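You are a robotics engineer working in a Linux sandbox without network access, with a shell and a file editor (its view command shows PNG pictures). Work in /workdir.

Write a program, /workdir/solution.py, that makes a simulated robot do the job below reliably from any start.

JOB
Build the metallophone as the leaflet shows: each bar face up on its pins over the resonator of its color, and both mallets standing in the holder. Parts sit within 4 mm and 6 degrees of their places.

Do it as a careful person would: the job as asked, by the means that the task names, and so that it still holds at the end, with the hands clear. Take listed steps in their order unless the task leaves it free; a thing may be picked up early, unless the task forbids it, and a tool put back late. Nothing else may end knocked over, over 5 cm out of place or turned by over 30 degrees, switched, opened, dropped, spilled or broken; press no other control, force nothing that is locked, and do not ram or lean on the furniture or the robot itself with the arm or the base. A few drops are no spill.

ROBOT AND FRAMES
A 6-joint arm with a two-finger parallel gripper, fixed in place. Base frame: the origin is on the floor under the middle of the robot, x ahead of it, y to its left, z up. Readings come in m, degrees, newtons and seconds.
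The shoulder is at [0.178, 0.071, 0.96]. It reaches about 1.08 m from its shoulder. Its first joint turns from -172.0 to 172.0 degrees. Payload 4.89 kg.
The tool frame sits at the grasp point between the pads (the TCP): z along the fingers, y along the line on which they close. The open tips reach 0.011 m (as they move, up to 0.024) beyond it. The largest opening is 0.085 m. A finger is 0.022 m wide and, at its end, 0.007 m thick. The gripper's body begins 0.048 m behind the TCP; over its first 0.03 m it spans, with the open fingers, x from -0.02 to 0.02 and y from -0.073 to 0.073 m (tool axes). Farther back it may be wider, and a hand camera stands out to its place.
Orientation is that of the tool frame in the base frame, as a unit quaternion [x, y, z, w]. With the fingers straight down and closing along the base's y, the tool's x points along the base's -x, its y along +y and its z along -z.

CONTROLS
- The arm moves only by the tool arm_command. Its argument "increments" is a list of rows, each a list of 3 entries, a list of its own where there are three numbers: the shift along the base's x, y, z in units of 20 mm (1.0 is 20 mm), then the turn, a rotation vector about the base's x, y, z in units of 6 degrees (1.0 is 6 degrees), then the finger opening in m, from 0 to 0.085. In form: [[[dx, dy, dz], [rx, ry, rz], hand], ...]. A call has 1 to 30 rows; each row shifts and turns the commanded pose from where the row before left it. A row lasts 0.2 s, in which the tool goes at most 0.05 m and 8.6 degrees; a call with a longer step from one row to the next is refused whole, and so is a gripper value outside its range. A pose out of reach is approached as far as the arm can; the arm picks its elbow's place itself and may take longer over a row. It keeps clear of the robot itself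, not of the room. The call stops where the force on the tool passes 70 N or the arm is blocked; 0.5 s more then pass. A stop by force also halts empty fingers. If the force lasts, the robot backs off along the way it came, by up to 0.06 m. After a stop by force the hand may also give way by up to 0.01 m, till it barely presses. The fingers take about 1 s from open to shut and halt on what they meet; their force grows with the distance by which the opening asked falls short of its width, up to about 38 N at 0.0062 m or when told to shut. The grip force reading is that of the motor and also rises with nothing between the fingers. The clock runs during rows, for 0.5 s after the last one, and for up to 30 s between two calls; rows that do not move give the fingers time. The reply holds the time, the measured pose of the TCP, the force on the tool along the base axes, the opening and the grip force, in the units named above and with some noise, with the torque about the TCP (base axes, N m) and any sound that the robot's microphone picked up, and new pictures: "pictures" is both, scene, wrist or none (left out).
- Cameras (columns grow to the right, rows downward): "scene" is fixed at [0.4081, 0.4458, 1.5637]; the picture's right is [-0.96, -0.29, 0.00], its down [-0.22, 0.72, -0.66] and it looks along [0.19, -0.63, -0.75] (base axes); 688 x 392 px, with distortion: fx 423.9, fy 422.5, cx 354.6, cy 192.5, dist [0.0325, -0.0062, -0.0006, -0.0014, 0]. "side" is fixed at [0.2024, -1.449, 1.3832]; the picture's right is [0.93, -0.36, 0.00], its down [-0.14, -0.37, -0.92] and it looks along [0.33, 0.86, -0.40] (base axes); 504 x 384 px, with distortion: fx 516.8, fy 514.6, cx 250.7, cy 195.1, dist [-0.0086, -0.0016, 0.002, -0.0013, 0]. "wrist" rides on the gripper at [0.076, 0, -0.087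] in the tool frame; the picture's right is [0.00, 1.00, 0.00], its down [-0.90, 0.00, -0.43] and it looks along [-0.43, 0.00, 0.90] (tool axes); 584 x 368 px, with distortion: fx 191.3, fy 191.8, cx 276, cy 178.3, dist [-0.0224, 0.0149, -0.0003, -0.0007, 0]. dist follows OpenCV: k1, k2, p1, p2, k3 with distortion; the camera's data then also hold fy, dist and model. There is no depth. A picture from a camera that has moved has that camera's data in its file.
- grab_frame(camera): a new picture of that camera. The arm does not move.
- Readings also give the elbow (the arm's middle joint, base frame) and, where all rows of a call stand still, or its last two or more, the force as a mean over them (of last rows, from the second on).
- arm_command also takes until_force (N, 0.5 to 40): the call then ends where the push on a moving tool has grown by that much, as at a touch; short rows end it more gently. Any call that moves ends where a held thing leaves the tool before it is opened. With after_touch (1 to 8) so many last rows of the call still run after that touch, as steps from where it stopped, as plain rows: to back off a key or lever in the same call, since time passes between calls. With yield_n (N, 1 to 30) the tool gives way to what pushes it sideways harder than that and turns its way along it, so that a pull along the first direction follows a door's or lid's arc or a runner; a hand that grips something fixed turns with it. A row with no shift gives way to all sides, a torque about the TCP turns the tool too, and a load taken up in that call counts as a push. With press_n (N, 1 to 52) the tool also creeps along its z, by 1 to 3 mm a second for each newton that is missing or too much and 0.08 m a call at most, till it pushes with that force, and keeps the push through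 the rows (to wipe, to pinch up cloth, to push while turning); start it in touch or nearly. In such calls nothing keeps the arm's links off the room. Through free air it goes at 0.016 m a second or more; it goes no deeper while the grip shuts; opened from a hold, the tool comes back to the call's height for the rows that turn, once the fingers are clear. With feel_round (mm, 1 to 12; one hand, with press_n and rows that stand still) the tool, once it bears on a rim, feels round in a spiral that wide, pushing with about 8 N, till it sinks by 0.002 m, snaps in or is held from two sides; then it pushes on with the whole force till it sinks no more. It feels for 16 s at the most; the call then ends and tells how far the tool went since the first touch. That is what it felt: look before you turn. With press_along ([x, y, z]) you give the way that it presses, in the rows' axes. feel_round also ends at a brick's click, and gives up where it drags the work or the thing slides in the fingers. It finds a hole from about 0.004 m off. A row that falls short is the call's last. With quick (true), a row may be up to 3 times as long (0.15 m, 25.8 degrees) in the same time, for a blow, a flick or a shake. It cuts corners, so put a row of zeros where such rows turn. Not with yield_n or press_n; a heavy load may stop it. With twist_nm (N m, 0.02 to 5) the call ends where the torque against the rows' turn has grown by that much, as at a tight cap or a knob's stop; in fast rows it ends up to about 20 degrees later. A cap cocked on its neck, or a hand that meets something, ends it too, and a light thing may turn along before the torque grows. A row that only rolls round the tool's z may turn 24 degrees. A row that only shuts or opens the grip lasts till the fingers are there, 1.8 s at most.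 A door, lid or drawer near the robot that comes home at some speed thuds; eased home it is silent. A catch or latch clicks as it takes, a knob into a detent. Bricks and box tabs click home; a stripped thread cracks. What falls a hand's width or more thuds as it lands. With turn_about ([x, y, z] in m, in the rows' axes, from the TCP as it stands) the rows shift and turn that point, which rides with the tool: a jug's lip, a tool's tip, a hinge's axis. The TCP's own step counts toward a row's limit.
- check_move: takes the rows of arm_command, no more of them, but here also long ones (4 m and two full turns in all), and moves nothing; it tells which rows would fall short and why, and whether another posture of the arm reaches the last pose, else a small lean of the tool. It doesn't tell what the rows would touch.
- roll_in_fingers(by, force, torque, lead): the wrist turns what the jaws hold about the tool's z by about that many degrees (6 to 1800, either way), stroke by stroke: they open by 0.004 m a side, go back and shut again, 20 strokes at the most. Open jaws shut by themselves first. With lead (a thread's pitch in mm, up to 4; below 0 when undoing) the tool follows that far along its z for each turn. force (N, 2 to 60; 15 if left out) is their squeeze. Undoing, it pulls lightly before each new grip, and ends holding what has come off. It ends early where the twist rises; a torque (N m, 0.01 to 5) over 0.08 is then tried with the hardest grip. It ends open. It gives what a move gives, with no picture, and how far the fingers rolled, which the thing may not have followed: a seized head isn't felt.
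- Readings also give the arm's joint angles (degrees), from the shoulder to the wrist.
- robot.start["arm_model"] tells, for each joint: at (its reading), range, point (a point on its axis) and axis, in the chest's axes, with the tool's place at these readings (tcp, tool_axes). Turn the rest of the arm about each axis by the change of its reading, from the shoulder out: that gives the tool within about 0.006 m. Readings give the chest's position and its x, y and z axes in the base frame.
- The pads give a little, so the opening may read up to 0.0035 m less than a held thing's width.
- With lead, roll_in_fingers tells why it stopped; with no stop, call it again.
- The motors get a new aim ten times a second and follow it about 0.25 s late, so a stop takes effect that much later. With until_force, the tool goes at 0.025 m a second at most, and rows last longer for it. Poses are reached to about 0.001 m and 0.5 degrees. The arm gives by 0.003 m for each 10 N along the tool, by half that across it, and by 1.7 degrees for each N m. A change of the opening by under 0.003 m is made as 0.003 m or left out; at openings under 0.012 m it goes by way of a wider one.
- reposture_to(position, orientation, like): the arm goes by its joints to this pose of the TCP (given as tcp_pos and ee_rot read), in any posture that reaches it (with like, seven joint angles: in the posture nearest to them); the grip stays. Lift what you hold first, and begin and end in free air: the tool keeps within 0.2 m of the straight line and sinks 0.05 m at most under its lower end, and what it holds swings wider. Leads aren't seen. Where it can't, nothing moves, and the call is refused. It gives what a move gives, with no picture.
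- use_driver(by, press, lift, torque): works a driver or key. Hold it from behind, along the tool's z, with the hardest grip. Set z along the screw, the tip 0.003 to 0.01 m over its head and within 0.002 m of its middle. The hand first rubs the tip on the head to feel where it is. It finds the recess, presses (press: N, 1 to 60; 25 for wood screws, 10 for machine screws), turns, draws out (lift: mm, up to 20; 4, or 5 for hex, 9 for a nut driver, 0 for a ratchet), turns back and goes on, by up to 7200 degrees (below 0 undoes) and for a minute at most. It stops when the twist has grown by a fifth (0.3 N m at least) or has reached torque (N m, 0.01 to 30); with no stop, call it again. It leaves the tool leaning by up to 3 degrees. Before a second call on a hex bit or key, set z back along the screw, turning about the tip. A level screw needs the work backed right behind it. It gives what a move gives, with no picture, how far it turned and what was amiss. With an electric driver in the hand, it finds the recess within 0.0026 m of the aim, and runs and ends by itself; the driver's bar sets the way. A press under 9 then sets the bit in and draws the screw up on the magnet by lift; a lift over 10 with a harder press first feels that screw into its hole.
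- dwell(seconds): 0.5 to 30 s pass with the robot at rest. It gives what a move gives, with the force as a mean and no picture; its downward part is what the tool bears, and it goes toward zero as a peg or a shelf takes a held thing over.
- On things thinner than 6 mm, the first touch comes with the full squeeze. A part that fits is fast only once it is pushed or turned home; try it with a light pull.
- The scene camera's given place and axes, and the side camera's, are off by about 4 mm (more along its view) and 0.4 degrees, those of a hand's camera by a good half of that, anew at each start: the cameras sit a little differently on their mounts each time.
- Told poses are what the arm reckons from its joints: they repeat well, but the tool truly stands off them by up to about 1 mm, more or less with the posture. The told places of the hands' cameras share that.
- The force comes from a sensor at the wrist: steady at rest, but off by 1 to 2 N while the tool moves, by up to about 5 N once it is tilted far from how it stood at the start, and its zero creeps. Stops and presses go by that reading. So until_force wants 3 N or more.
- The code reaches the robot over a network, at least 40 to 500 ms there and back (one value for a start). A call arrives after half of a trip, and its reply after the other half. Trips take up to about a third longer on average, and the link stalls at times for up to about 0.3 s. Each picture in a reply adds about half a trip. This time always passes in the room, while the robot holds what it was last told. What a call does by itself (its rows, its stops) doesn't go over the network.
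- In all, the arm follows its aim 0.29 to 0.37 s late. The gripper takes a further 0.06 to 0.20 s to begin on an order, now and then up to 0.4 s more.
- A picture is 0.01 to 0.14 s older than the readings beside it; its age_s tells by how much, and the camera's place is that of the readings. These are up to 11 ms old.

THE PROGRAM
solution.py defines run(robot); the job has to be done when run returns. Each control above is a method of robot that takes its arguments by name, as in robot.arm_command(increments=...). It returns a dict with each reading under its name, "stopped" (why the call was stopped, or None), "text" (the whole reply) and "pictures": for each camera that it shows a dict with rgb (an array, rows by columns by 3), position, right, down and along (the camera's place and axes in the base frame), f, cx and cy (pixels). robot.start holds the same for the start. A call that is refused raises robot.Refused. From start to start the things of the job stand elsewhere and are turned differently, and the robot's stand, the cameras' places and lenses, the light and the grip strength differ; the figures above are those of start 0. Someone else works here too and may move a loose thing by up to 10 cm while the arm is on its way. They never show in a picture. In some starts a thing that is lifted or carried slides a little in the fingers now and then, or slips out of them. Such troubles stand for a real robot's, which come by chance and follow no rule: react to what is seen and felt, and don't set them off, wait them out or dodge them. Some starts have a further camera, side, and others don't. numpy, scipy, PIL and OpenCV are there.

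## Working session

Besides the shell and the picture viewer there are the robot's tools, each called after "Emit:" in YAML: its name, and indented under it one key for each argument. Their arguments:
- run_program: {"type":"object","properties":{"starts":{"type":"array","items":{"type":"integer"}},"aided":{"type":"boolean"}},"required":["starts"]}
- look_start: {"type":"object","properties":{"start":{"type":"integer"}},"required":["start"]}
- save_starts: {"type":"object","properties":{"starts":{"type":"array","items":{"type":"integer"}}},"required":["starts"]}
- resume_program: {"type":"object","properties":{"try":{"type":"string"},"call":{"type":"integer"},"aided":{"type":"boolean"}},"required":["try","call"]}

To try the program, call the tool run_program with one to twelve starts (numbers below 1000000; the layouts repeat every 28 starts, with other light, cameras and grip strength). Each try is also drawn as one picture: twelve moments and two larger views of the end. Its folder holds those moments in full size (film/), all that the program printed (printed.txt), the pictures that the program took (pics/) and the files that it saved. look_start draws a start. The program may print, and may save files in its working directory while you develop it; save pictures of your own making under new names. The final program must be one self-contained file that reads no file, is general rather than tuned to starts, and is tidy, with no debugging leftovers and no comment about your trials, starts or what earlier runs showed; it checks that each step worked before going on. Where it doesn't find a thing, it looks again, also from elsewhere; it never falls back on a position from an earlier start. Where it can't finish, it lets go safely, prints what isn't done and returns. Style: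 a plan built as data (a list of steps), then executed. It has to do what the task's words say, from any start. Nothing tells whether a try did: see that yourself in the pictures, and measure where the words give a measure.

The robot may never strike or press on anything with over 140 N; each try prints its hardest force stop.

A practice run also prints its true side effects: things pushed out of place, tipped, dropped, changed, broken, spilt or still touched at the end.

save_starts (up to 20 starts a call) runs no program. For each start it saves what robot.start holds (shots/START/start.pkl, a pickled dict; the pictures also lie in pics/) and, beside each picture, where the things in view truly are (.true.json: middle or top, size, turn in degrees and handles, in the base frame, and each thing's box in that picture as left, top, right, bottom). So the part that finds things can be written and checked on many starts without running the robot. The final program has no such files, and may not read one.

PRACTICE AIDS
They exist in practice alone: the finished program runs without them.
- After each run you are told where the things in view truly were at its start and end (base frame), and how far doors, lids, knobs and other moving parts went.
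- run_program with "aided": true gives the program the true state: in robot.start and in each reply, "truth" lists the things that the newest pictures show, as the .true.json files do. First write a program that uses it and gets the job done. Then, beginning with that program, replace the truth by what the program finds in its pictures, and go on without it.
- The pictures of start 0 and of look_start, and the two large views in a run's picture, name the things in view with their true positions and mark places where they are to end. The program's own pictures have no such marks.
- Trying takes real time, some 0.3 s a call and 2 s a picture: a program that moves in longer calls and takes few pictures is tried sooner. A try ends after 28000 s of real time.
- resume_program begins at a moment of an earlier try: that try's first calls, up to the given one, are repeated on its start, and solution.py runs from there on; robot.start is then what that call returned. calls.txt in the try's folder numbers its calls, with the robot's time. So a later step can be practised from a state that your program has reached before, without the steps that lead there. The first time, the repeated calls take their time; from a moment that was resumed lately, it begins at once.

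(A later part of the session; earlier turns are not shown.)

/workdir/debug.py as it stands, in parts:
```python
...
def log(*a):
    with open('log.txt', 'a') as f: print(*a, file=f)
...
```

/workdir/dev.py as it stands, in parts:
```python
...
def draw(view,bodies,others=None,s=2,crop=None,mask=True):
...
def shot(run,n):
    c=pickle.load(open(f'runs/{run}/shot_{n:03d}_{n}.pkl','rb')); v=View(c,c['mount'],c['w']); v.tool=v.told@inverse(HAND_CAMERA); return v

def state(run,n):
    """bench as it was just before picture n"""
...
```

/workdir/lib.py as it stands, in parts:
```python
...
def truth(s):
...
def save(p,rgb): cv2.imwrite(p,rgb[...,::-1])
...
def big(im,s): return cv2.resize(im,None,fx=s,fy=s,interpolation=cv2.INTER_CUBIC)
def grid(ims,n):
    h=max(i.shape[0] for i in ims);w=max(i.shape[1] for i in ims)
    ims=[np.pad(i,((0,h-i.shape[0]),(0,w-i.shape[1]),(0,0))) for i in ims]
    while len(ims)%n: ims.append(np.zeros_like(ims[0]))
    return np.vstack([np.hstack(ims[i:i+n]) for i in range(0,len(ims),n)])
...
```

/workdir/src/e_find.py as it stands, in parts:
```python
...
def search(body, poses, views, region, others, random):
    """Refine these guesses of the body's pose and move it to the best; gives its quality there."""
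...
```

View /workdir/runs/014_start0/film.png

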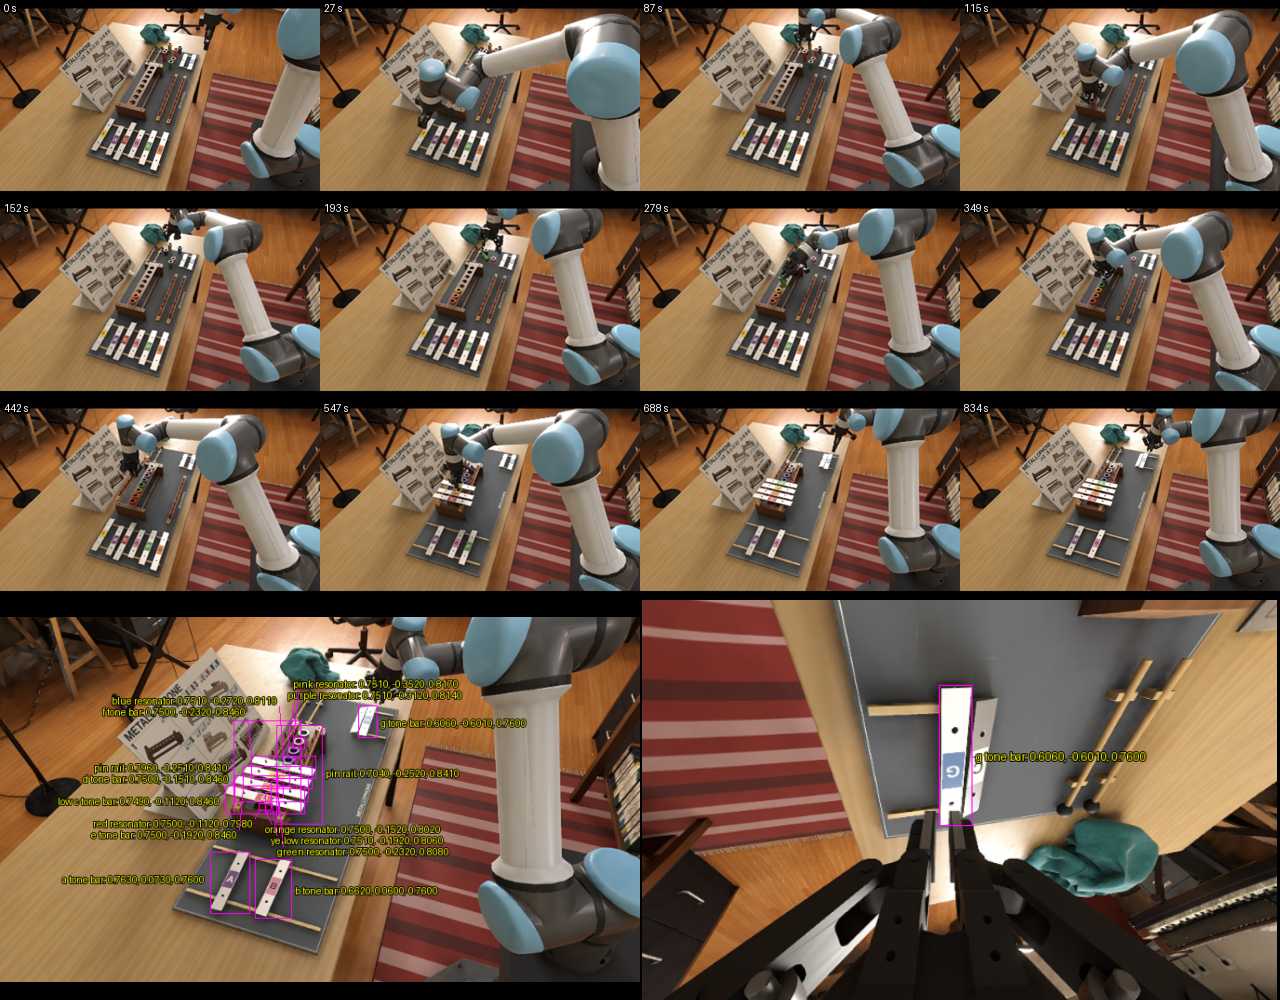

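```bash
cd /workdir; for s in 0 3 9 10 13 22 25; do echo "== $s"; python - <<E
import re
step=''
L=open('runs/014_start$s/log.txt').read().splitlines()
for i,l in enumerate(L):
    if l.startswith('STEP'): step=l
    if l.startswith('watch'):
        m=re.findall(r'\[([^\[\]]*)\]',l); v=[float(x) for x in m[1].split()]
        if max(map(abs,v[:3]))>1.5 or max(map(abs,v[3:]))>1: print(step[9:],'|',l[:170])
    if 'left the tool' in l and not l.startswith('TROUBLE'): print(step[9:],'|',L[i-1][:80],'\n      ',l[:130])
    if l.startswith('TROUBLE') and 'mallet' not in step and 'inspect' not in step: print(step[9:],'|',l[:80])
E
done
```

```text
== 0
the green resonator | TROUBLE it is not where it was
the green resonator | watch [0.59 0.64 0.65 0.62 0.59 0.54] [ 3.68 -0.27 -1.81 -0.35 -6.6   0.44] keys [[1.8, 2.6, 70.7]]
the blue resonator | watch [0.64 0.65 0.67 0.67 0.64 0.56] [ 0.03  0.29 -1.13  0.83  1.12  0.61] keys [[-1.4, 3.3, 64.9]]
the white resonator | watch [0.63 0.56 0.3  0.32 0.21 0.48] [ 1.71 -0.01 -0.55 -0.01 -0.43  0.02] keys [[-0.7, -1.7, 28.6]]
the white resonator | TROUBLE it does not sit in its place
the G bar |    c237 t=593.3 n=2 p=[ 550.9 -598.7  779.3] f=[0.2, 0.9, 1.4] w=26.0 g=37.7     
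          c238 t=595.3 n=17 p=[ 583.9 -544.2  878. ] f=[-0.2, 0.6, 0.0] w=0.0 g=28.8  stopped in row 7: the held thing left the tool; the
the G bar | TROUBLE the arm stopped on its way (stopped in row 7: the held thing left the to
the G bar | TROUBLE the fingers did not get hold of it
the G bar | TROUBLE the fingers did not get hold of it
the G bar | TROUBLE the fingers did not get hold of it
the G bar | TROUBLE the arm stopped on its way (it fell short)
the G bar | TROUBLE the fingers did not get hold of it
the G bar | TROUBLE the arm stopped on its way (it fell short)
== 3
the white resonator | watch [0.64 0.65 0.66 0.64 0.62 0.63] [ 1.18  0.35 -2.24  0.81  1.41  0.01] keys [[-0.1, 2.3, 53.2]]
== 9
the yellow resonator | watch [0.69 0.72 0.73 0.72 0.73 0.7 ] [ 0.78  0.17 -2.23  0.31  1.04 -0.17] keys [[-0.3, 2.2, 76.0]]
the blue resonator | watch [0.64 0.66 0.63 0.67 0.66 0.6 ] [ 0.4   0.34 -2.22  0.65  0.78 -0.27] keys [[-1.1, 2.0, 67.4]]
the pink resonator | watch [0.62 0.62 0.61 0.32 0.63 0.52] [ 0.94 -0.11 -2.33 -0.07  1.53 -0.46] keys [[0.5, 1.6, 36.0]]
the white resonator | watch [0.62 0.64 0.62 0.65 0.63 0.62] [ 0.53  0.21 -2.11  0.06  1.57 -0.35] keys [[-0.2, 2.4, 53.2]]
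the near mallet | watch [0.5  0.43 0.46 0.51 0.48 0.49] [-1.12 -0.33  1.08  0.18  8.08  0.43] keys [[-12.3, -2.1, 69.8]]
the near mallet | watch [0.46 0.41 0.47 0.44 0.46 0.43] [-7.25 -0.23 -0.86 -0.67 -0.62 -0.05] keys [[1.8, 0.5, 58.4]]
the near mallet | watch [0.49 0.45 0.49 0.49 0.52 0.44] [-2.56  0.38  7.98 -0.17 18.03 -0.41] keys [[-17.9, -17.2, 47.9]]
the near mallet | watch [0.38 0.34 0.4  0.35 0.22 0.32] [  5.71  -0.49   2.19  -0.2  -15.45   1.34] keys [[25.1, 8.3, 55.5]]
the near mallet | watch [0.34 0.31 0.28 0.28 0.37 0.3 ] [ 7.75 -0.38  8.71 -0.19 -7.96  0.61] keys [[14.3, 9.1, 64.2]]
the near mallet | watch [0.52 0.47 0.42 0.5  0.52 0.51] [ 9.67  0.07 10.67  0.14  7.55 -0.09] keys [[-9.2, -9.2, 35.2]]
the near mallet | watch [0.39 0.35 0.39 0.38 0.4  0.37] [  4.36  -0.06   7.41   0.44 -18.94  -0.3 ] keys [[37.2, 20.7, 56.7]]
the near mallet | watch [0.42 0.37 0.39 0.38 0.44 0.4 ] [  9.31   0.04   5.93   0.66 -13.42  -0.12] keys [[22.8, 11.7, 69.8]]
== 10
== 13
the yellow resonator | TROUBLE it is not where it was
the pink resonator | watch [0.57 0.64 0.65 0.67 0.55 0.67] [-0.04 -0.12  3.58 -0.66  0.74  0.03] keys [[0.8, 1.4, 49.4]]
the white resonator | watch [0.76 0.68 0.49 0.41 0.5  0.35] [ 0.6   0.28  0.13 -0.17 -1.36  0.02] keys [[0.8, -0.6, 50.4]]
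the near pin rail |    c145 t=346.2 n=2 p=[ 660.7 -169.5  775.4] f=[0.0, 0.0, 0.2] w=16.1 g=42.9     
          c146 t=347.8 n=9 p=[ 686.5 -166.5  877.4] f=[0.6, 0.1, -0.4] w=0.0 g=34.7  stopped in row 5: the held thing left the tool; the 
the near pin rail | TROUBLE the arm stopped on its way (stopped in row 5: the held thing left the to
the E bar | watch [0.57 0.75 0.75 0.75 0.75 0.75] [-0.06  0.14  3.26 -0.34 -0.33 -0.06] keys [[-0.6, -0.5, 37.1], [-0.6, -0.5, 37.9]]
the B bar | watch [0.7  0.76 0.76 0.76 0.76 0.76] [ 0.14  0.04  1.79 -0.16 -0.43 -0.11] keys [[0.3, -0.1, 18.7], [0.3, -0.0, 19.4]]
== 22
the white resonator | watch [0.65 0.64 0.65 0.6  0.66 0.61] [ 0.45  0.07 -1.71  0.26  1.51  0.62] keys [[0.4, 1.8, 53.0]]
the low C bar | watch [0.69 0.77 0.77 0.77 0.77 0.77] [ 0.32  0.15  2.08  0.32 -0.26  0.12] keys [[-0.4, 1.1, 37.9], [-0.4, 0.7, 38.2]]
the near mallet | watch [0.54 0.48 0.46 0.39 0.52 0.55] [-3.83 -0.55  4.86 -0.27  5.59  0.43] keys [[-3.0, 1.8, 72.6]]
== 25
the orange resonator |    c40 t=134.7 n=2 p=[ 716.7 -573.4  834.2] f=[-0.1, 0.2, 2.7] w=31.6 g=31.7     
          c41 t=136.7 n=18 p=[ 718.4 -559.7  934.3] f=[0.1, -0.1, 0.0] w=0.0 g=23.9  stopped in row 5: the held thing left the tool; the 
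the orange resonator | TROUBLE the arm stopped on its way (stopped in row 5: the held thing left the to
the yellow resonator | watch [0.68 0.61 0.57 0.52 0.48 0.55] [ 0.88 -0.04  0.87 -0.05 -1.43  0.06] keys [[2.2, -1.2, 74.1]]
the near pin rail | TROUBLE it is not where it was
the G bar | watch [0.56 0.79 0.79 0.79 0.79 0.78] [0.01 0.08 2.52 0.26 0.18 0.13] keys [[0.0, 0.5, 38.6], [0.0, 0.7, 39.2]]
the far mallet | watch [0.48 0.43 0.47 0.49 0.4  0.46] [-4.9   0.37 -1.99  1.08  3.14  0.41] keys [[-6.3, 0.6, 75.4]]
the far mallet | watch [0.43 0.4  0.4  0.43 0.41 0.43] [-4.83  0.03 19.56  0.8   0.44  0.15] keys [[13.8, 8.1, 41.3]]
the far mallet | watch [0.43 0.38 0.42 0.43 0.44 0.41] [ 2.56  0.35  7.84  0.01 -0.58  0.52] keys [[3.9, 2.9, 44.1]]
the far mallet | watch [0.47 0.42 0.44 0.47 0.44 0.44] [10.53 -0.23 -1.63 -0.26 -3.3  -0.25] keys [[-1.0, -0.5, 46.1]]
the far mallet | watch [0.48 0.43 0.44 0.47 0.5  0.45] [-4.56 -0.2   6.46 -0.31 -7.91 -0.14] keys [[21.6, 13.2, 54.1]]
```

```bash
cd /workdir; for s in 9 25 22; do echo "== $s"; sed -n '/STEP fit the far mallet/,$p' runs/014_start$s/log.txt | grep -vE '^   (off|c[0-9])|^find|^register|^follow' | cut -c1-175 | head -34; done
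```

```text
== 9
STEP fit the far mallet
carry far mallet 6.45 8 1 False 0.005 [-20.48   0.    95.49   0.   105.     0.  ]
measure far mallet [0.83] [ 0.7   0.17 -1.1   0.35 -0.01 -0.  ]
watch [0.59 0.53 0.55 0.48 0.53 0.48] [-0.86 -0.54  0.01 -0.03  0.03  0.31] keys [[0.9, -0.2, 72.7]]
watch [0.6  0.53 0.51 0.54 0.5  0.51] [-0.39 -0.1   0.18 -0.01  0.49  0.06] keys [[-0.6, -0.1, 50.4]]
insert 47.4 46 5.0 [0. 0.] [-0.9 -0.3] [ 0.4 -0.7] [-1.2, 2.8, 1.6] [-0.3 -0.1 -1. ]
insert 46.4 46 5.0 [1.5 0.4] [-0.2 -0.5] [ 1.9 -0.6] [-0.4, 2.7, 2.7] [-0.3 -0.1 -1. ]
insert 5.4 46 5.0 [-1.5 -0.4] [ 0.3 -0.9] [-0.9 -2. ] [-1.1, 2.9, 1.8] [-0.3 -0.1 -1. ]
verify far mallet 0.64 0.5 [-0.05 -0.5  -0.12  0.2  -0.48  0.  ] True
STEP fit the near mallet
carry near mallet 4.57 2 1 False 0.0015 [-17.75   0.    96.46   0.   110.     0.  ]
measure near mallet [0.84 0.88] [-0.08 -0.45 -0.45 -0.01 -0.   -0.  ]
watch [0.5  0.43 0.46 0.51 0.48 0.49] [-1.12 -0.33  1.08  0.18  8.08  0.43] keys [[-12.3, -2.1, 69.8]]
watch [0.55 0.49 0.41 0.25 0.5  0.47] [ 0.34 -0.02 -0.15 -0.01  0.65  0.02] keys [[-2.7, -1.3, 70.7]]
watch [0.5  0.44 0.48 0.42 0.46 0.48] [ 0.07 -0.   -0.16 -0.01  0.53  0.03] keys [[-1.2, -0.3, 50.8]]
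insert 43.5 46 8.5 [0. 0.] [0.4 0.1] [ 0.8 -0.1] [-0.7, 2.9, 2.6] [-0.2 -0.  -1. ]
insert 43.5 46 8.5 [0. 0.] [ 0.1 -0.2] [ 1.6 -0.2] [-0.1, 3.0, 2.7] [-0.2 -0.  -1. ]
insert 43.4 46 8.5 [0. 0.] [-0.1  0.3] [0.1 0.3] [0.1, 2.6, 2.8] [-0.2 -0.  -1. ]
insert 43.5 46 8.5 [0. 0.] [-0.2  0.3] [1.1 0.9] [-0.7, 2.9, 2.6] [-0.2 -0.  -1. ]
insert 43.5 46 8.5 [0. 0.] [-0.2  0. ] [ 0.8 -0.7] [-0.3, 2.8, 2.9] [-0.2 -0.  -1. ]
insert 43.1 46 8.5 [1.6 0. ] [0.1 0.2] [2.7 0.1] [-0.6, 2.2, 3.0] [-0.2 -0.  -1. ]
insert 43.1 46 8.5 [1.6 0. ] [-0.2 -0.2] [ 3.5 -0. ] [-0.3, 2.5, 2.6] [-0.2 -0.  -1. ]
insert 43.5 46 8.5 [1.6 0. ] [0.2 0.4] [1.2 0.1] [-1.3, 3.1, 3.8] [-0.2 -0.  -1. ]
insert 43.4 46 8.5 [1.6 0. ] [ 0.1 -0.1] [2.7 0.5] [-1.5, 3.5, 3.0] [-0.2 -0.  -1. ]
insert 43.3 46 8.5 [1.6 0. ] [-0.2 -0.2] [ 2.4 -1.2] [-0.2, 2.4, 2.4] [-0.2 -0.  -1. ]
insert 43.1 46 8.5 [-1.6 -0. ] [-0.1 -0.2] [-0.7 -0.2] [-1.3, 3.6, 3.3] [-0.2 -0.  -1. ]
insert 43.3 46 8.5 [-1.6 -0. ] [0.2 0. ] [0.4 0. ] [-0.3, 2.7, 2.9] [-0.2 -0.  -1. ]
insert 43.3 46 8.5 [-1.6 -0. ] [ 0.4 -0.5] [-0.9 -0.3] [-1.2, 3.2, 2.9] [-0.2 -0.  -1. ]
insert 43.5 46 8.5 [-1.6 -0. ] [-0.6  0. ] [-1.5  0.3] [-0.9, 2.8, 2.4] [-0.2 -0.  -1. ]
insert 43.3 46 8.5 [-1.6 -0. ] [ 0.2 -0.1] [-0.8 -1.3] [-1.5, 3.0, 2.9] [-0.2 -0.  -1. ]
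watch [0.46 0.41 0.47 0.44 0.46 0.43] [-7.25 -0.23 -0.86 -0.67 -0.62 -0.05] keys [[1.8, 0.5, 58.4]]
watch [0.55 0.49 0.37 0.47 0.41 0.46] [-0.23 -0.03 -0.2   0.02  0.25 -0.03] keys [[-2.3, -0.1, 70.6]]
watch [0.58 0.51 0.49 0.47 0.43 0.52] [-0.21 -0.01 -0.19  0.01  0.22 -0.02] keys [[-0.6, 0.3, 51.4]]
insert 51.1 46 12.0 [0. 0.] [-0.8  0.1] [-0.1 -0. ] [-0.3, 2.8, 3.0] [-0.2 -0.  -1. ]
== 25
STEP fit the far mallet
carry far mallet 5.94 2 0 False 0.0015 [-20.     0.   113.53   0.   100.     0.  ]
measure far mallet [0.82 0.85] [-0.16 -0.35 -0.38 -0.01 -0.01  0.  ]
watch [0.48 0.43 0.47 0.49 0.4  0.46] [-4.9   0.37 -1.99  1.08  3.14  0.41] keys [[-6.3, 0.6, 75.4]]
watch [0.49 0.44 0.47 0.38 0.37 0.37] [-0.76  0.24  0.11 -0.01  0.78 -0.22] keys [[-0.3, -0.7, 71.1]]
watch [0.52 0.47 0.45 0.35 0.4  0.38] [-0.27  0.04 -0.17  0.    0.27 -0.06] keys [[0.4, 0.1, 51.7]]
insert 50.9 46 15.5 [0. 0.] [-0.1  0.3] [0.7 0. ] [1.2, 0.4, 1.0] [-0.1 -0.  -1. ]
insert 50.9 46 15.5 [1.6 0. ] [-0.9 -0.4] [ 1.6 -0.5] [0.4, 1.0, 1.7] [-0.1 -0.  -1. ]
insert 50.7 46 15.5 [-1.6 -0. ] [0.7 0.1] [ 0.5 -0.2] [1.8, 0.2, 1.7] [-0.1 -0.  -1. ]
watch [0.54 0.48 0.48 0.42 0.46 0.4 ] [-0.21  0.02 -0.16 -0.   -0.02 -0.01] keys [[0.6, -1.1, 51.8]]
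insert 51.3 46 15.5 [0. 0.] [-0.6 -0.3] [-0.  -0.6] [1.6, 0.0, 1.6] [-0.1 -0.  -1. ]
insert 51.2 46 15.5 [1.6 0. ] [-0.6  0.3] [ 1.3 -0.2] [0.9, -0.5, 2.0] [-0.1 -0.  -1. ]
insert 51.2 46 15.5 [-1.6 -0. ] [0.3 0.8] [-0.7  0.3] [1.7, 0.2, 2.1] [-0.1 -0.  -1. ]
insert 50.9 46 15.5 [-0.   1.6] [0.1 0.7] [0.5 1.4] [2.0, -0.7, 1.7] [-0.1 -0.  -1. ]
insert 50.8 46 15.5 [ 0.  -1.6] [0.2 2. ] [0.2 0.4] [1.9, 1.0, 1.8] [-0.1 -0.  -1. ]
watch [0.57 0.51 0.43 0.53 0.4  0.43] [-0.17  0.01 -0.28 -0.03 -0.22  0.11] keys [[0.6, -1.6, 51.7]]
insert 51.1 46 15.5 [0. 0.] [ 0.5 -0.9] [ 1.1 -1.2] [1.6, 0.2, 1.9] [-0.1  0.  -1. ]
insert 51.0 46 15.5 [1.6 0. ] [ 0.4 -0.4] [ 2.9 -0.8] [1.7, 0.2, 2.3] [-0.1  0.  -1. ]
insert 50.5 46 15.5 [-1.6 -0. ] [-0.1 -0.1] [-0.5 -0.5] [2.3, -0.2, 1.8] [-0.1  0.  -1. ]
insert 50.7 46 15.5 [-0.   1.6] [-0.1 -0.7] [1.1 0.4] [1.4, -0.3, 1.9] [-0.1  0.  -1. ]
insert 50.7 46 15.5 [ 0.  -1.6] [-0.5  1. ] [ 1.1 -0.7] [1.6, 0.6, 2.0] [-0.1  0.  -1. ]
insert 50.7 46 15.5 [3.2 0.1] [ 0.1 -0.5] [ 4.5 -0.5] [2.0, -0.3, 1.6] [-0.1  0.  -1. ]
insert 50.2 46 15.5 [-3.2 -0.1] [ 0.7 -0.2] [-1.  -0.4] [2.4, 0.8, 2.6] [-0.1  0.  -1. ]
insert 50.7 46 15.5 [1.6 1.6] [-0.6 -1.1] [1.9 0.3] [0.7, -0.9, 2.3] [-0.1  0.  -1. ]
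insert 50.5 46 15.5 [-1.6 -1.6] [0.6 0.8] [ 0.3 -0.7] [2.1, 1.2, 2.7] [-0.1  0.  -1. ]
insert 50.5 46 15.5 [ 1.6 -1.6] [ 0.2 -0.1] [ 2.5 -1.3] [1.6, 1.0, 2.5] [-0.1  0.  -1. ]
insert 50.3 46 15.5 [-1.6  1.6] [-0.5 -0.8] [-0.9  0.6] [2.2, -0.2, 1.9] [-0.1  0.  -1. ]
TROUBLE it does not go into its place
verify far mallet 0.21 0.7 [-0.11  0.64  0.01  0.68 -0.73 -0.  ] False
carry far mallet 3.22 0 2 False 0.0015 [-16.81   0.   104.1    0.   130.     0.  ]
measure far mallet [0.83 0.83] [ 1.1   0.63  0.78  0.6  -3.01 -0.  ]
carry far mallet 2.47 0 2 False 0.0015 [-16.81   0.   104.1    0.   130.     0.  ]
measure far mallet [0.8  0.85] [-5.36  0.26 -0.71  0.06  3.01 -0.02]
carry far mallet 2.56 0 2 False 0.0015 [-16.81   0.   104.1    0.   130.     0.  ]
== 22
STEP fit the far mallet
carry far mallet 6.85 2 0 True 0.005 [-18.46   0.    90.     0.    90.     0.  ]
measure far mallet [0.83 0.87] [ 0.08 -0.21 -1.26 -0.07 -0.01 -0.  ]
carry far mallet 3.39 0 0 False 0.0015 [-19.81   0.   106.62   0.   130.     0.  ]
measure far mallet [0.87 0.86] [-0.03  0.67 -0.52  0.37 -2.34  0.  ]
carry far mallet 2.54 0 2 False 0.0015 [-16.81   0.   104.1    0.   130.     0.  ]
measure far mallet [0.86 0.85] [ 0.49  0.04 -0.15 -0.    0.19 -0.  ]
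watch [0.59 0.52 0.5  0.49 0.47 0.46] [-0.17  0.03 -0.21 -0.22 -0.06  0.09] keys [[-0.6, 1.1, 71.1]]
watch [0.54 0.49 0.48 0.4  0.43 0.49] [-0.01 -0.02 -0.14  0.03  0.08 -0.01] keys [[-0.9, 0.1, 50.4]]
insert 2.0 46 1.5 [0. 0.] [-0.5  0.4] [-0.5  0.4] [0.1, 1.1, -0.2] [-0.6 -0.3 -0.8]
verify far mallet 0.6 1.0 [ 0.31 -0.49 -0.79 -0.88  0.29 -0.  ] True
STEP fit the near mallet
carry near mallet 5.75 2 0 False 0.005 [-20.48   0.    95.49   0.   105.     0.  ]
measure near mallet [0.83 0.88] [-0.04 -0.44 -0.69 -0.15 -0.   -0.  ]
watch [0.54 0.48 0.46 0.39 0.52 0.55] [-3.83 -0.55  4.86 -0.27  5.59  0.43] keys [[-3.0, 1.8, 72.6]]
watch [0.58 0.52 0.43 0.46 0.4  0.45] [-0.43 -0.16 -0.08  0.04  0.53  0.07] keys [[-0.1, -0.7, 70.9]]
watch [0.63 0.56 0.52 0.47 0.54 0.51] [-0.53  0.05 -0.22 -0.03  0.64  0.03] keys [[-0.5, 0.2, 50.9]]
insert 48.5 46 19.0 [0. 0.] [-1.  -0.3] [-0.4 -0.4] [0.3, 1.9, -0.2] [-0.1 -0.  -1. ]
insert 48.4 46 19.0 [ 1.6 -0. ] [-0.6  0.3] [2.  0.6] [0.7, 1.8, -0.1] [-0.1 -0.  -1. ]
insert 48.2 46 19.0 [-1.6  0. ] [-0.2 -0.5] [-1.1  0.4] [0.9, 2.6, 0.2] [-0.1 -0.  -1. ]
watch [0.64 0.57 0.51 0.47 0.53 0.54] [-0.47  0.02 -0.21 -0.02  0.62  0.04] keys [[-0.7, 0.9, 50.8]]
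insert 48.6 46 19.0 [0. 0.] [-0.6  0.7] [0.2 0.3] [0.4, 1.5, 0.7] [-0.1 -0.  -1. ]
insert 48.7 46 19.0 [ 1.6 -0. ] [-0.6  0.3] [ 1.5 -0.6] [0.4, 2.4, 0.0] [-0.1 -0.  -1. ]
insert 48.5 46 19.0 [-1.6  0. ] [-0.7  0.1] [-1.5 -0.2] [0.6, 2.1, 0.0] [-0.1 -0.  -1. ]
insert 48.5 46 19.0 [0.  1.6] [-0.9  0.5] [-0.6  1.5] [0.5, 1.9, -0.1] [-0.1 -0.  -1. ]
insert 48.3 46 19.0 [-0.  -1.6] [-1.1 -0.2] [-0.6 -1.9] [1.0, 2.3, -0.3] [-0.1 -0.  -1. ]
watch [0.57 0.51 0.46 0.43 0.41 0.45] [-0.42 -0.05 -0.2   0.03  0.64 -0.01] keys [[-1.3, -0.1, 51.2]]
insert 48.8 46 19.0 [0. 0.] [-0.7  0.4] [ 0.3 -0.2] [0.9, 2.0, -0.2] [-0.1 -0.  -1. ]
insert 48.7 46 19.0 [ 1.6 -0. ] [-1.2  0.3] [ 1.8 -0.2] [0.7, 1.7, -0.6] [-0.1 -0.  -1. ]
insert 48.6 46 19.0 [-1.6  0. ] [ 0.8 -0.1] [ 0.3 -0.5] [1.5, 1.5, -0.4] [-0.1 -0.  -1. ]
insert 48.4 46 19.0 [0.  1.6] [1.  0.4] [2.1 1.5] [1.2, 1.6, 0.3] [-0.1 -0.  -1. ]
insert 48.9 46 19.0 [-0.  -1.6] [ 1.  -0.3] [ 1.6 -2.4] [0.5, 2.2, 1.2] [-0.1 -0.  -1. ]
insert 48.7 46 19.0 [ 3.2 -0. ] [0.7 0.1] [ 4.8 -0.8] [0.8, 2.5, -0.4] [-0.1 -0.  -1. ]
insert 48.6 46 19.0 [-3.2  0. ] [ 0.5 -0.6] [-2.1 -0.9] [1.3, 2.1, -0.3] [-0.1 -0.  -1. ]
```

```bash
cd /workdir; export OMP_NUM_THREADS=1; cat > v/m1.py <<'E'
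from dev import *
import os
def pics(run, step):
    out=[];cur='';last=None
    for l in open(f'runs/{run}/log.txt'):
        if l.startswith('STEP'): cur=l
        m=re.search(r'pic(\d+)$',l.strip())
        if m: last=int(m.group(1))
        if step in cur and l.startswith(('watch','verify')): out.append((l.split()[0],last))
    return out
if __name__=='__main__':
    for s in (3,9,10,13,22,25):
        print(s,pics(f'014_start{s}','far mallet')[:5],pics(f'014_start{s}','near mallet')[:5])
E
python v/m1.py
```

```text
3 [('watch', 86), ('watch', 87), ('verify', 88), ('verify', 91), ('verify', 105)] []
9 [('watch', 86), ('watch', 87), ('verify', 88)] [('watch', 90), ('watch', 91), ('watch', 92), ('watch', 93), ('watch', 94)]
10 [('watch', 87), ('watch', 88), ('verify', 89), ('verify', 92), ('verify', 107)] []
13 [('watch', 99), ('watch', 100), ('verify', 101), ('verify', 104), ('verify', 117)] []
22 [('watch', 90), ('watch', 91), ('verify', 92)] [('watch', 94), ('watch', 95), ('watch', 96), ('watch', 97), ('watch', 98)]
25 [('watch', 96), ('watch', 97), ('watch', 98), ('watch', 99), ('watch', 100)] []
```

```bash
cd /workdir; export OMP_NUM_THREADS=1; cat > v/m2.py <<'E'
from dev import *
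ims=[]
for s,n in ((3,86),(3,87),(3,88),(25,96),(13,100),(13,101)):
    b,v=state(f'014_start{s}',n)
    ims.append(big(v.rgb.astype(np.uint8),1.1))
save('v/a.png',grid(ims,2))
E
python v/m2.py
```

```text
(no output)
```

View /workdir/v/a.png

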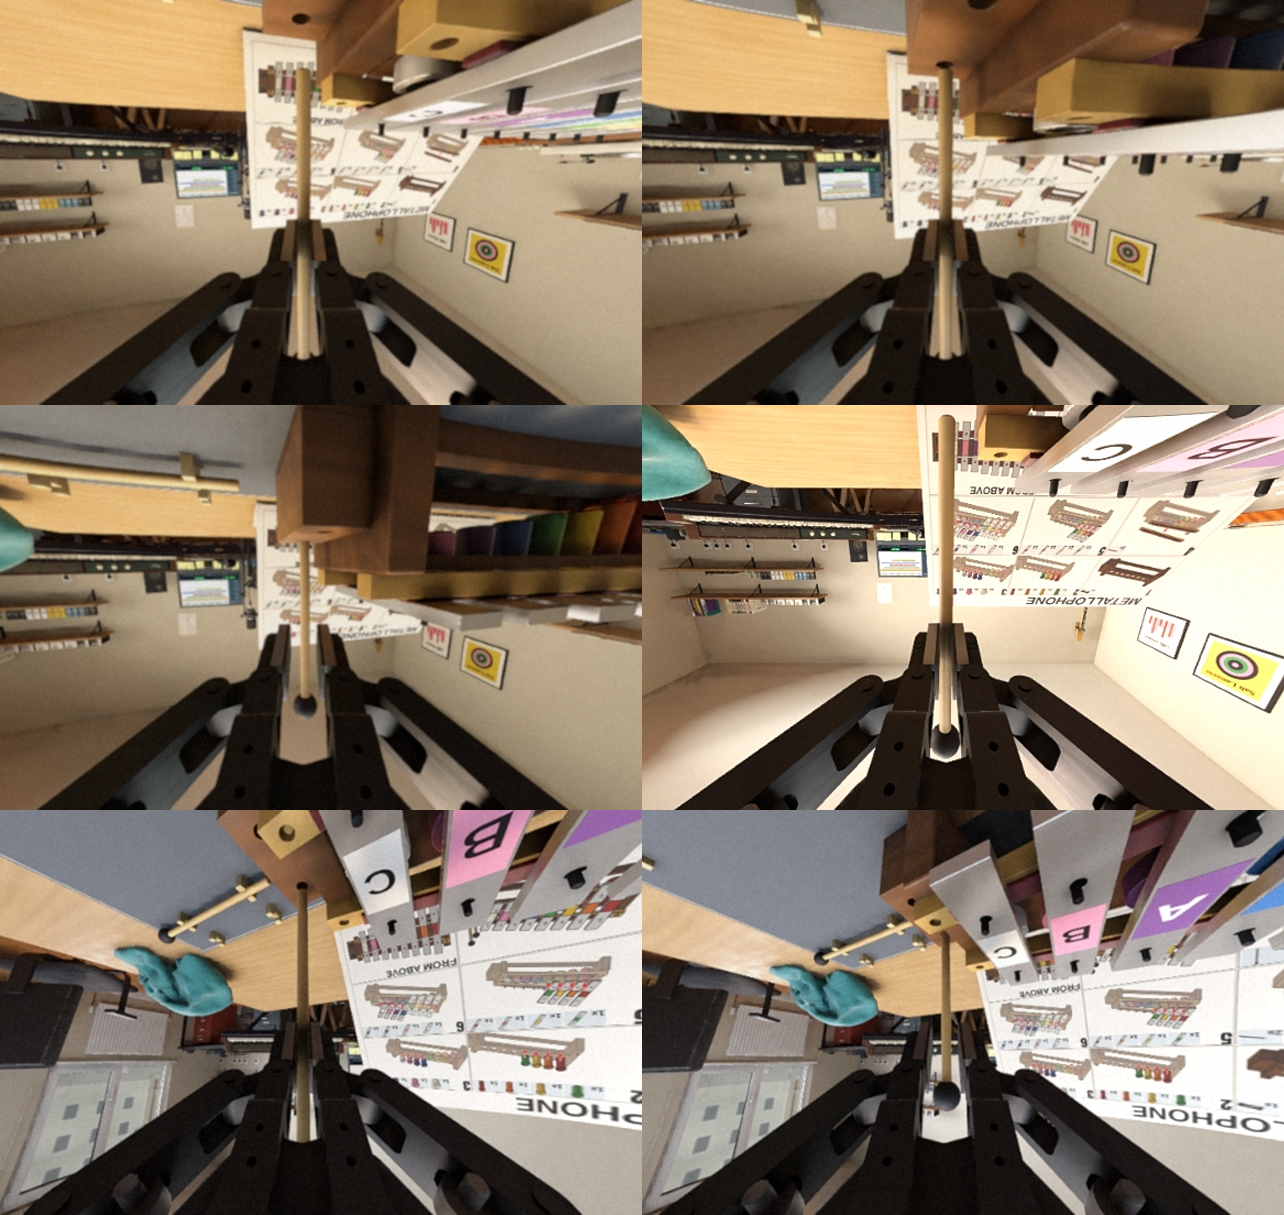

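```bash
cd /workdir; for s in 0 3 9 10 13 22 25; do python - <<E
import re
step='';rows={}
for l in open('runs/014_start$s/log.txt'):
    if l.startswith('STEP'): step=l[13:].strip()
    if l.startswith('insert') and 'mallet' not in step and step and 'instr' not in step:
        t=l.split(); m=re.findall(r'\[([^\[\]]*)\]',l)
        h,e,d=float(t[1]),float(t[2]),float(t[3])
        rows.setdefault(step,[]).append(('IN' if h<d+3 else f'{h-e:+.1f}')+'@'+','.join(m[2].split())+'p'+','.join(m[1].split()))
for k,v in rows.items():
    if len(v)>1: print($s,k[:12],' '.join(v))
print($s,'first-try',sum(len(v)==1 for v in rows.values()),'of',len(rows))
E
done
```

```text
0 red resonato -3.5@0.5,-0.1p0.3,-0.3 -3.2@0.9,-0.4p-0.,-0.2 -3.7@0.4,-0.1p0.9,-0.5 IN@-0.5,0.3p-1.4,0.1
0 white resona -2.7@0.2,0.3p0.1,0.2 -2.6@0.7,1.2p0.,0.2 IN@-0.7,-1.3p-0.3,-0.7
0 first-try 12 of 14
3 blue resonat -5.8@-0.2,-1.7p-0.1,-1.5 IN@-0.4,-2.3p-0.2,0.1
3 first-try 17 of 18
9 orange reson -4.3@0.7,-0.2p0.7,-0.2 -5.3@0.3,-1.3p0.5,-0.2 IN@0.1,-0.7p0.3,-1.
9 yellow reson -3.6@-0.3,0.6p-0.2,0.4 -4.4@0.3,-0.2p0.2,0.4 IN@-0.1,-0.2p0.1,-1.
9 white resona -3.2@-0.,1.p-0.,0.9 -3.2@0.4,0.7p0.4,0.5 IN@0.6,1.4p0.6,-0.3
9 far pin rail -0.2@0.4,-0.9p0.4,-0.8 -0.2@-0.,-1.9p0.1,-0.2 IN@0.4,1.8p0.3,0.2
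9 first-try 14 of 18
10 white resona -3.4@0.2,0.5p0.2,0.5 -3.3@0.3,0.5p0.3,1. -3.5@0.3,0.6p-0.,-1.2 -3.4@1.,0.7p-0.1,0.9 IN@-0.4,1.3p0.2,0.6
10 first-try 17 of 18
13 first-try 18 of 18
22 green resona -2.1@0.,0.1p-0.4,0.4 -1.9@0.3,-0.2p-0.5,0.6 -2.5@-1.1,1.3p-0.2,0.1 -1.9@0.8,1.4p0.3,0.4 -1.9@-0.7,-0.4p0.3,-0. -1.7@2.3,-1.9p0.4,-0. -2.9@-1.4,1.9p-0.,0.2 -2.5@-1.,1.p0.5,-0.1 -7.7@-2.7,2.5p0.1,0.1 -6.5@-2.1,2.7p-0.6,0.6 -6.5@-2.,2.7p1.,0.7 -1.9@0.3,-0.9p0.1,-0.6 -1.9@0.7,-0.7p-0.1,-0.2 -2.2@-0.2,0.7p0.1,-0. -1.8@1.3,0.4p0.3,-0.2 -1.7@1.8,-2.7p-0.1,-0.8 IN@-1.5,1.8p0.3,-0.1
22 white resona -2.9@0.1,0.9p0.2,0.8 -2.9@0.1,0.7p-0.,0.6 IN@-0.,1.9p-0.2,0.3
22 first-try 16 of 18
25 yellow reson -2.3@0.1,0.4p-0.2,0.6 -2.1@0.1,-0.6p-0.4,0.1 -1.4@1.6,-1.4p-0.7,0.2 IN@-2.5,1.4p0.1,0.2
25 first-try 17 of 18
```

```bash
cd /workdir; export OMP_NUM_THREADS=1; cat > v/m3.py <<'E'
from dev import *
ims=[]
for n,c in ((3,(150,60,400,260)),(4,(100,60,350,260)),(10,(100,60,350,260)),(11,(300,60,550,260))):
    v=shot('014_start19',n)
    ims.append(big(v.rgb.astype(np.uint8),1.1))
save('v/a.png',grid(ims,2))
for s in (1,19,21,2,6,22): print(s,[ (t['centre'],t.get('size'),{k:v for k,v in t.items() if k not in('name','centre','size','box')}) for t in truth(s) if t['name']=='g tone bar'][:1])
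E
python v/m3.py; grep -h "^find.*mallet" runs/014_start{3,9}/log.txt | head -6
```

```text
1 [([0.524, -0.661, 0.757], [0.163, 0.026, 0.008], {'yaw': -73.0, 'tilt': 30, 'foot_top_z': [0.74, 0.775]})]
19 [([0.616, -0.473, 0.751], [0.163, 0.026, 0.008], {'yaw': -90.0, 'tilt': 36, 'foot_top_z': [0.74, 0.762]})]
21 [([0.577, -0.434, 0.758], [0.163, 0.026, 0.008], {'yaw': -78.0, 'tilt': 30, 'foot_top_z': [0.74, 0.777]})]
2 [([0.579, -0.464, 0.758], [0.163, 0.026, 0.008], {'yaw': -90.0, 'tilt': 4, 'foot_top_z': [0.749, 0.768]})]
6 [([0.607, -0.539, 0.756], [0.163, 0.026, 0.008], {'yaw': 99.0, 'tilt': 9, 'foot_top_z': [0.74, 0.773]})]
22 [([0.586, -0.554, 0.76], [0.163, 0.026, 0.008], {'yaw': 73.0, 'tilt': 0, 'foot_top_z': [0.756, 0.764]})]
find far mallet 0.71 [  83.6 -346.    15.5] 90.0
find near mallet 0.57 [  36.1 -345.7   15.3] 90.0
find near mallet 0.71 [  36.1 -345.7   15.4] 90.0
find far mallet 0.14 [  70.6 -100.9   19.9] 90.0
find far mallet 0.14 [  70.9 -100.    19.9] 90.5
find far mallet 0.17 [  37.4 -152.6    7.5] 88.6
```

View /workdir/v/a.png

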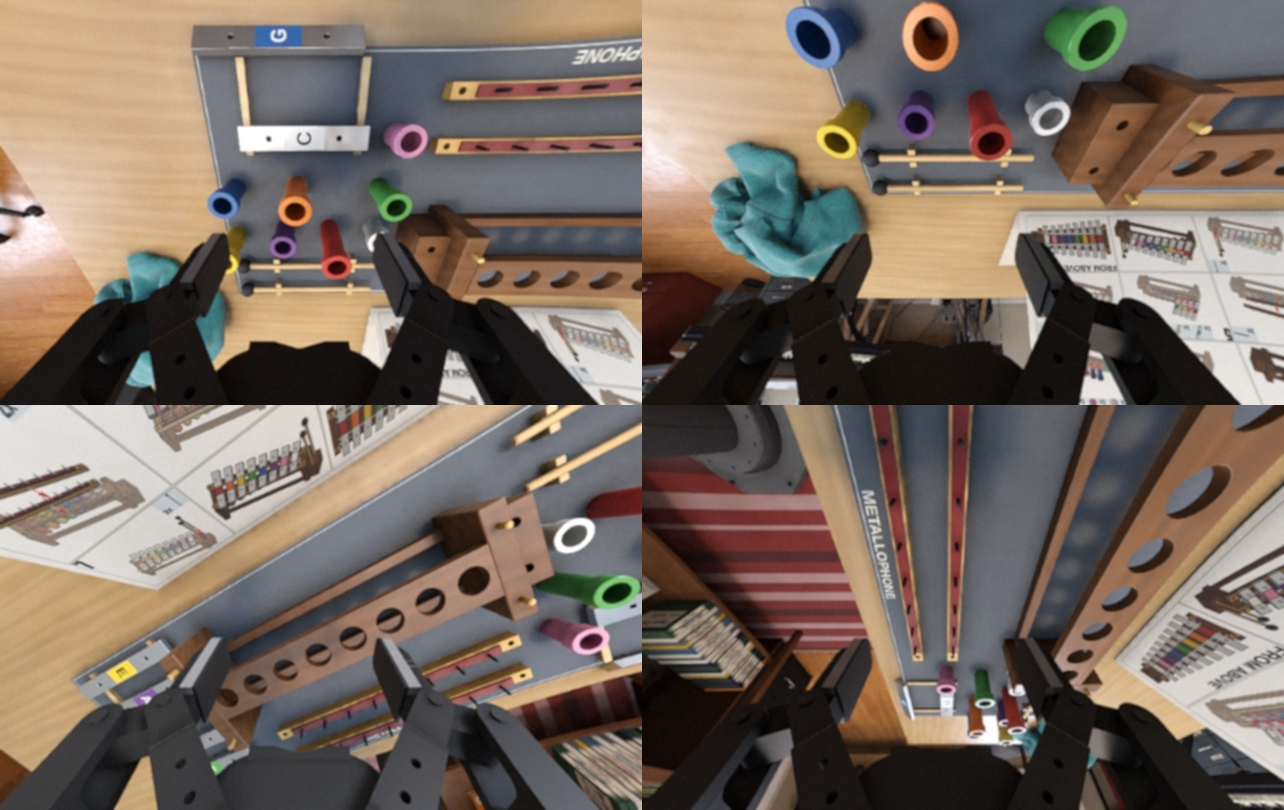

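```bash
cd /workdir; export OMP_NUM_THREADS=1; cat > v/m4.py <<'E'
from dev import *
ims=[]
for r,n in (('014_start19',3),('014_start25',96),('014_start13',101),('014_start3',60)):
    v=shot(r,n)
    v.rgb=255*(v.rgb/255)**0.5
    ims.append(draw(v,[],s=2,crop=(130,180,450,368)))
save('v/a.png',grid(ims,2))
E
python v/m4.py
```

```text
(no output)
```

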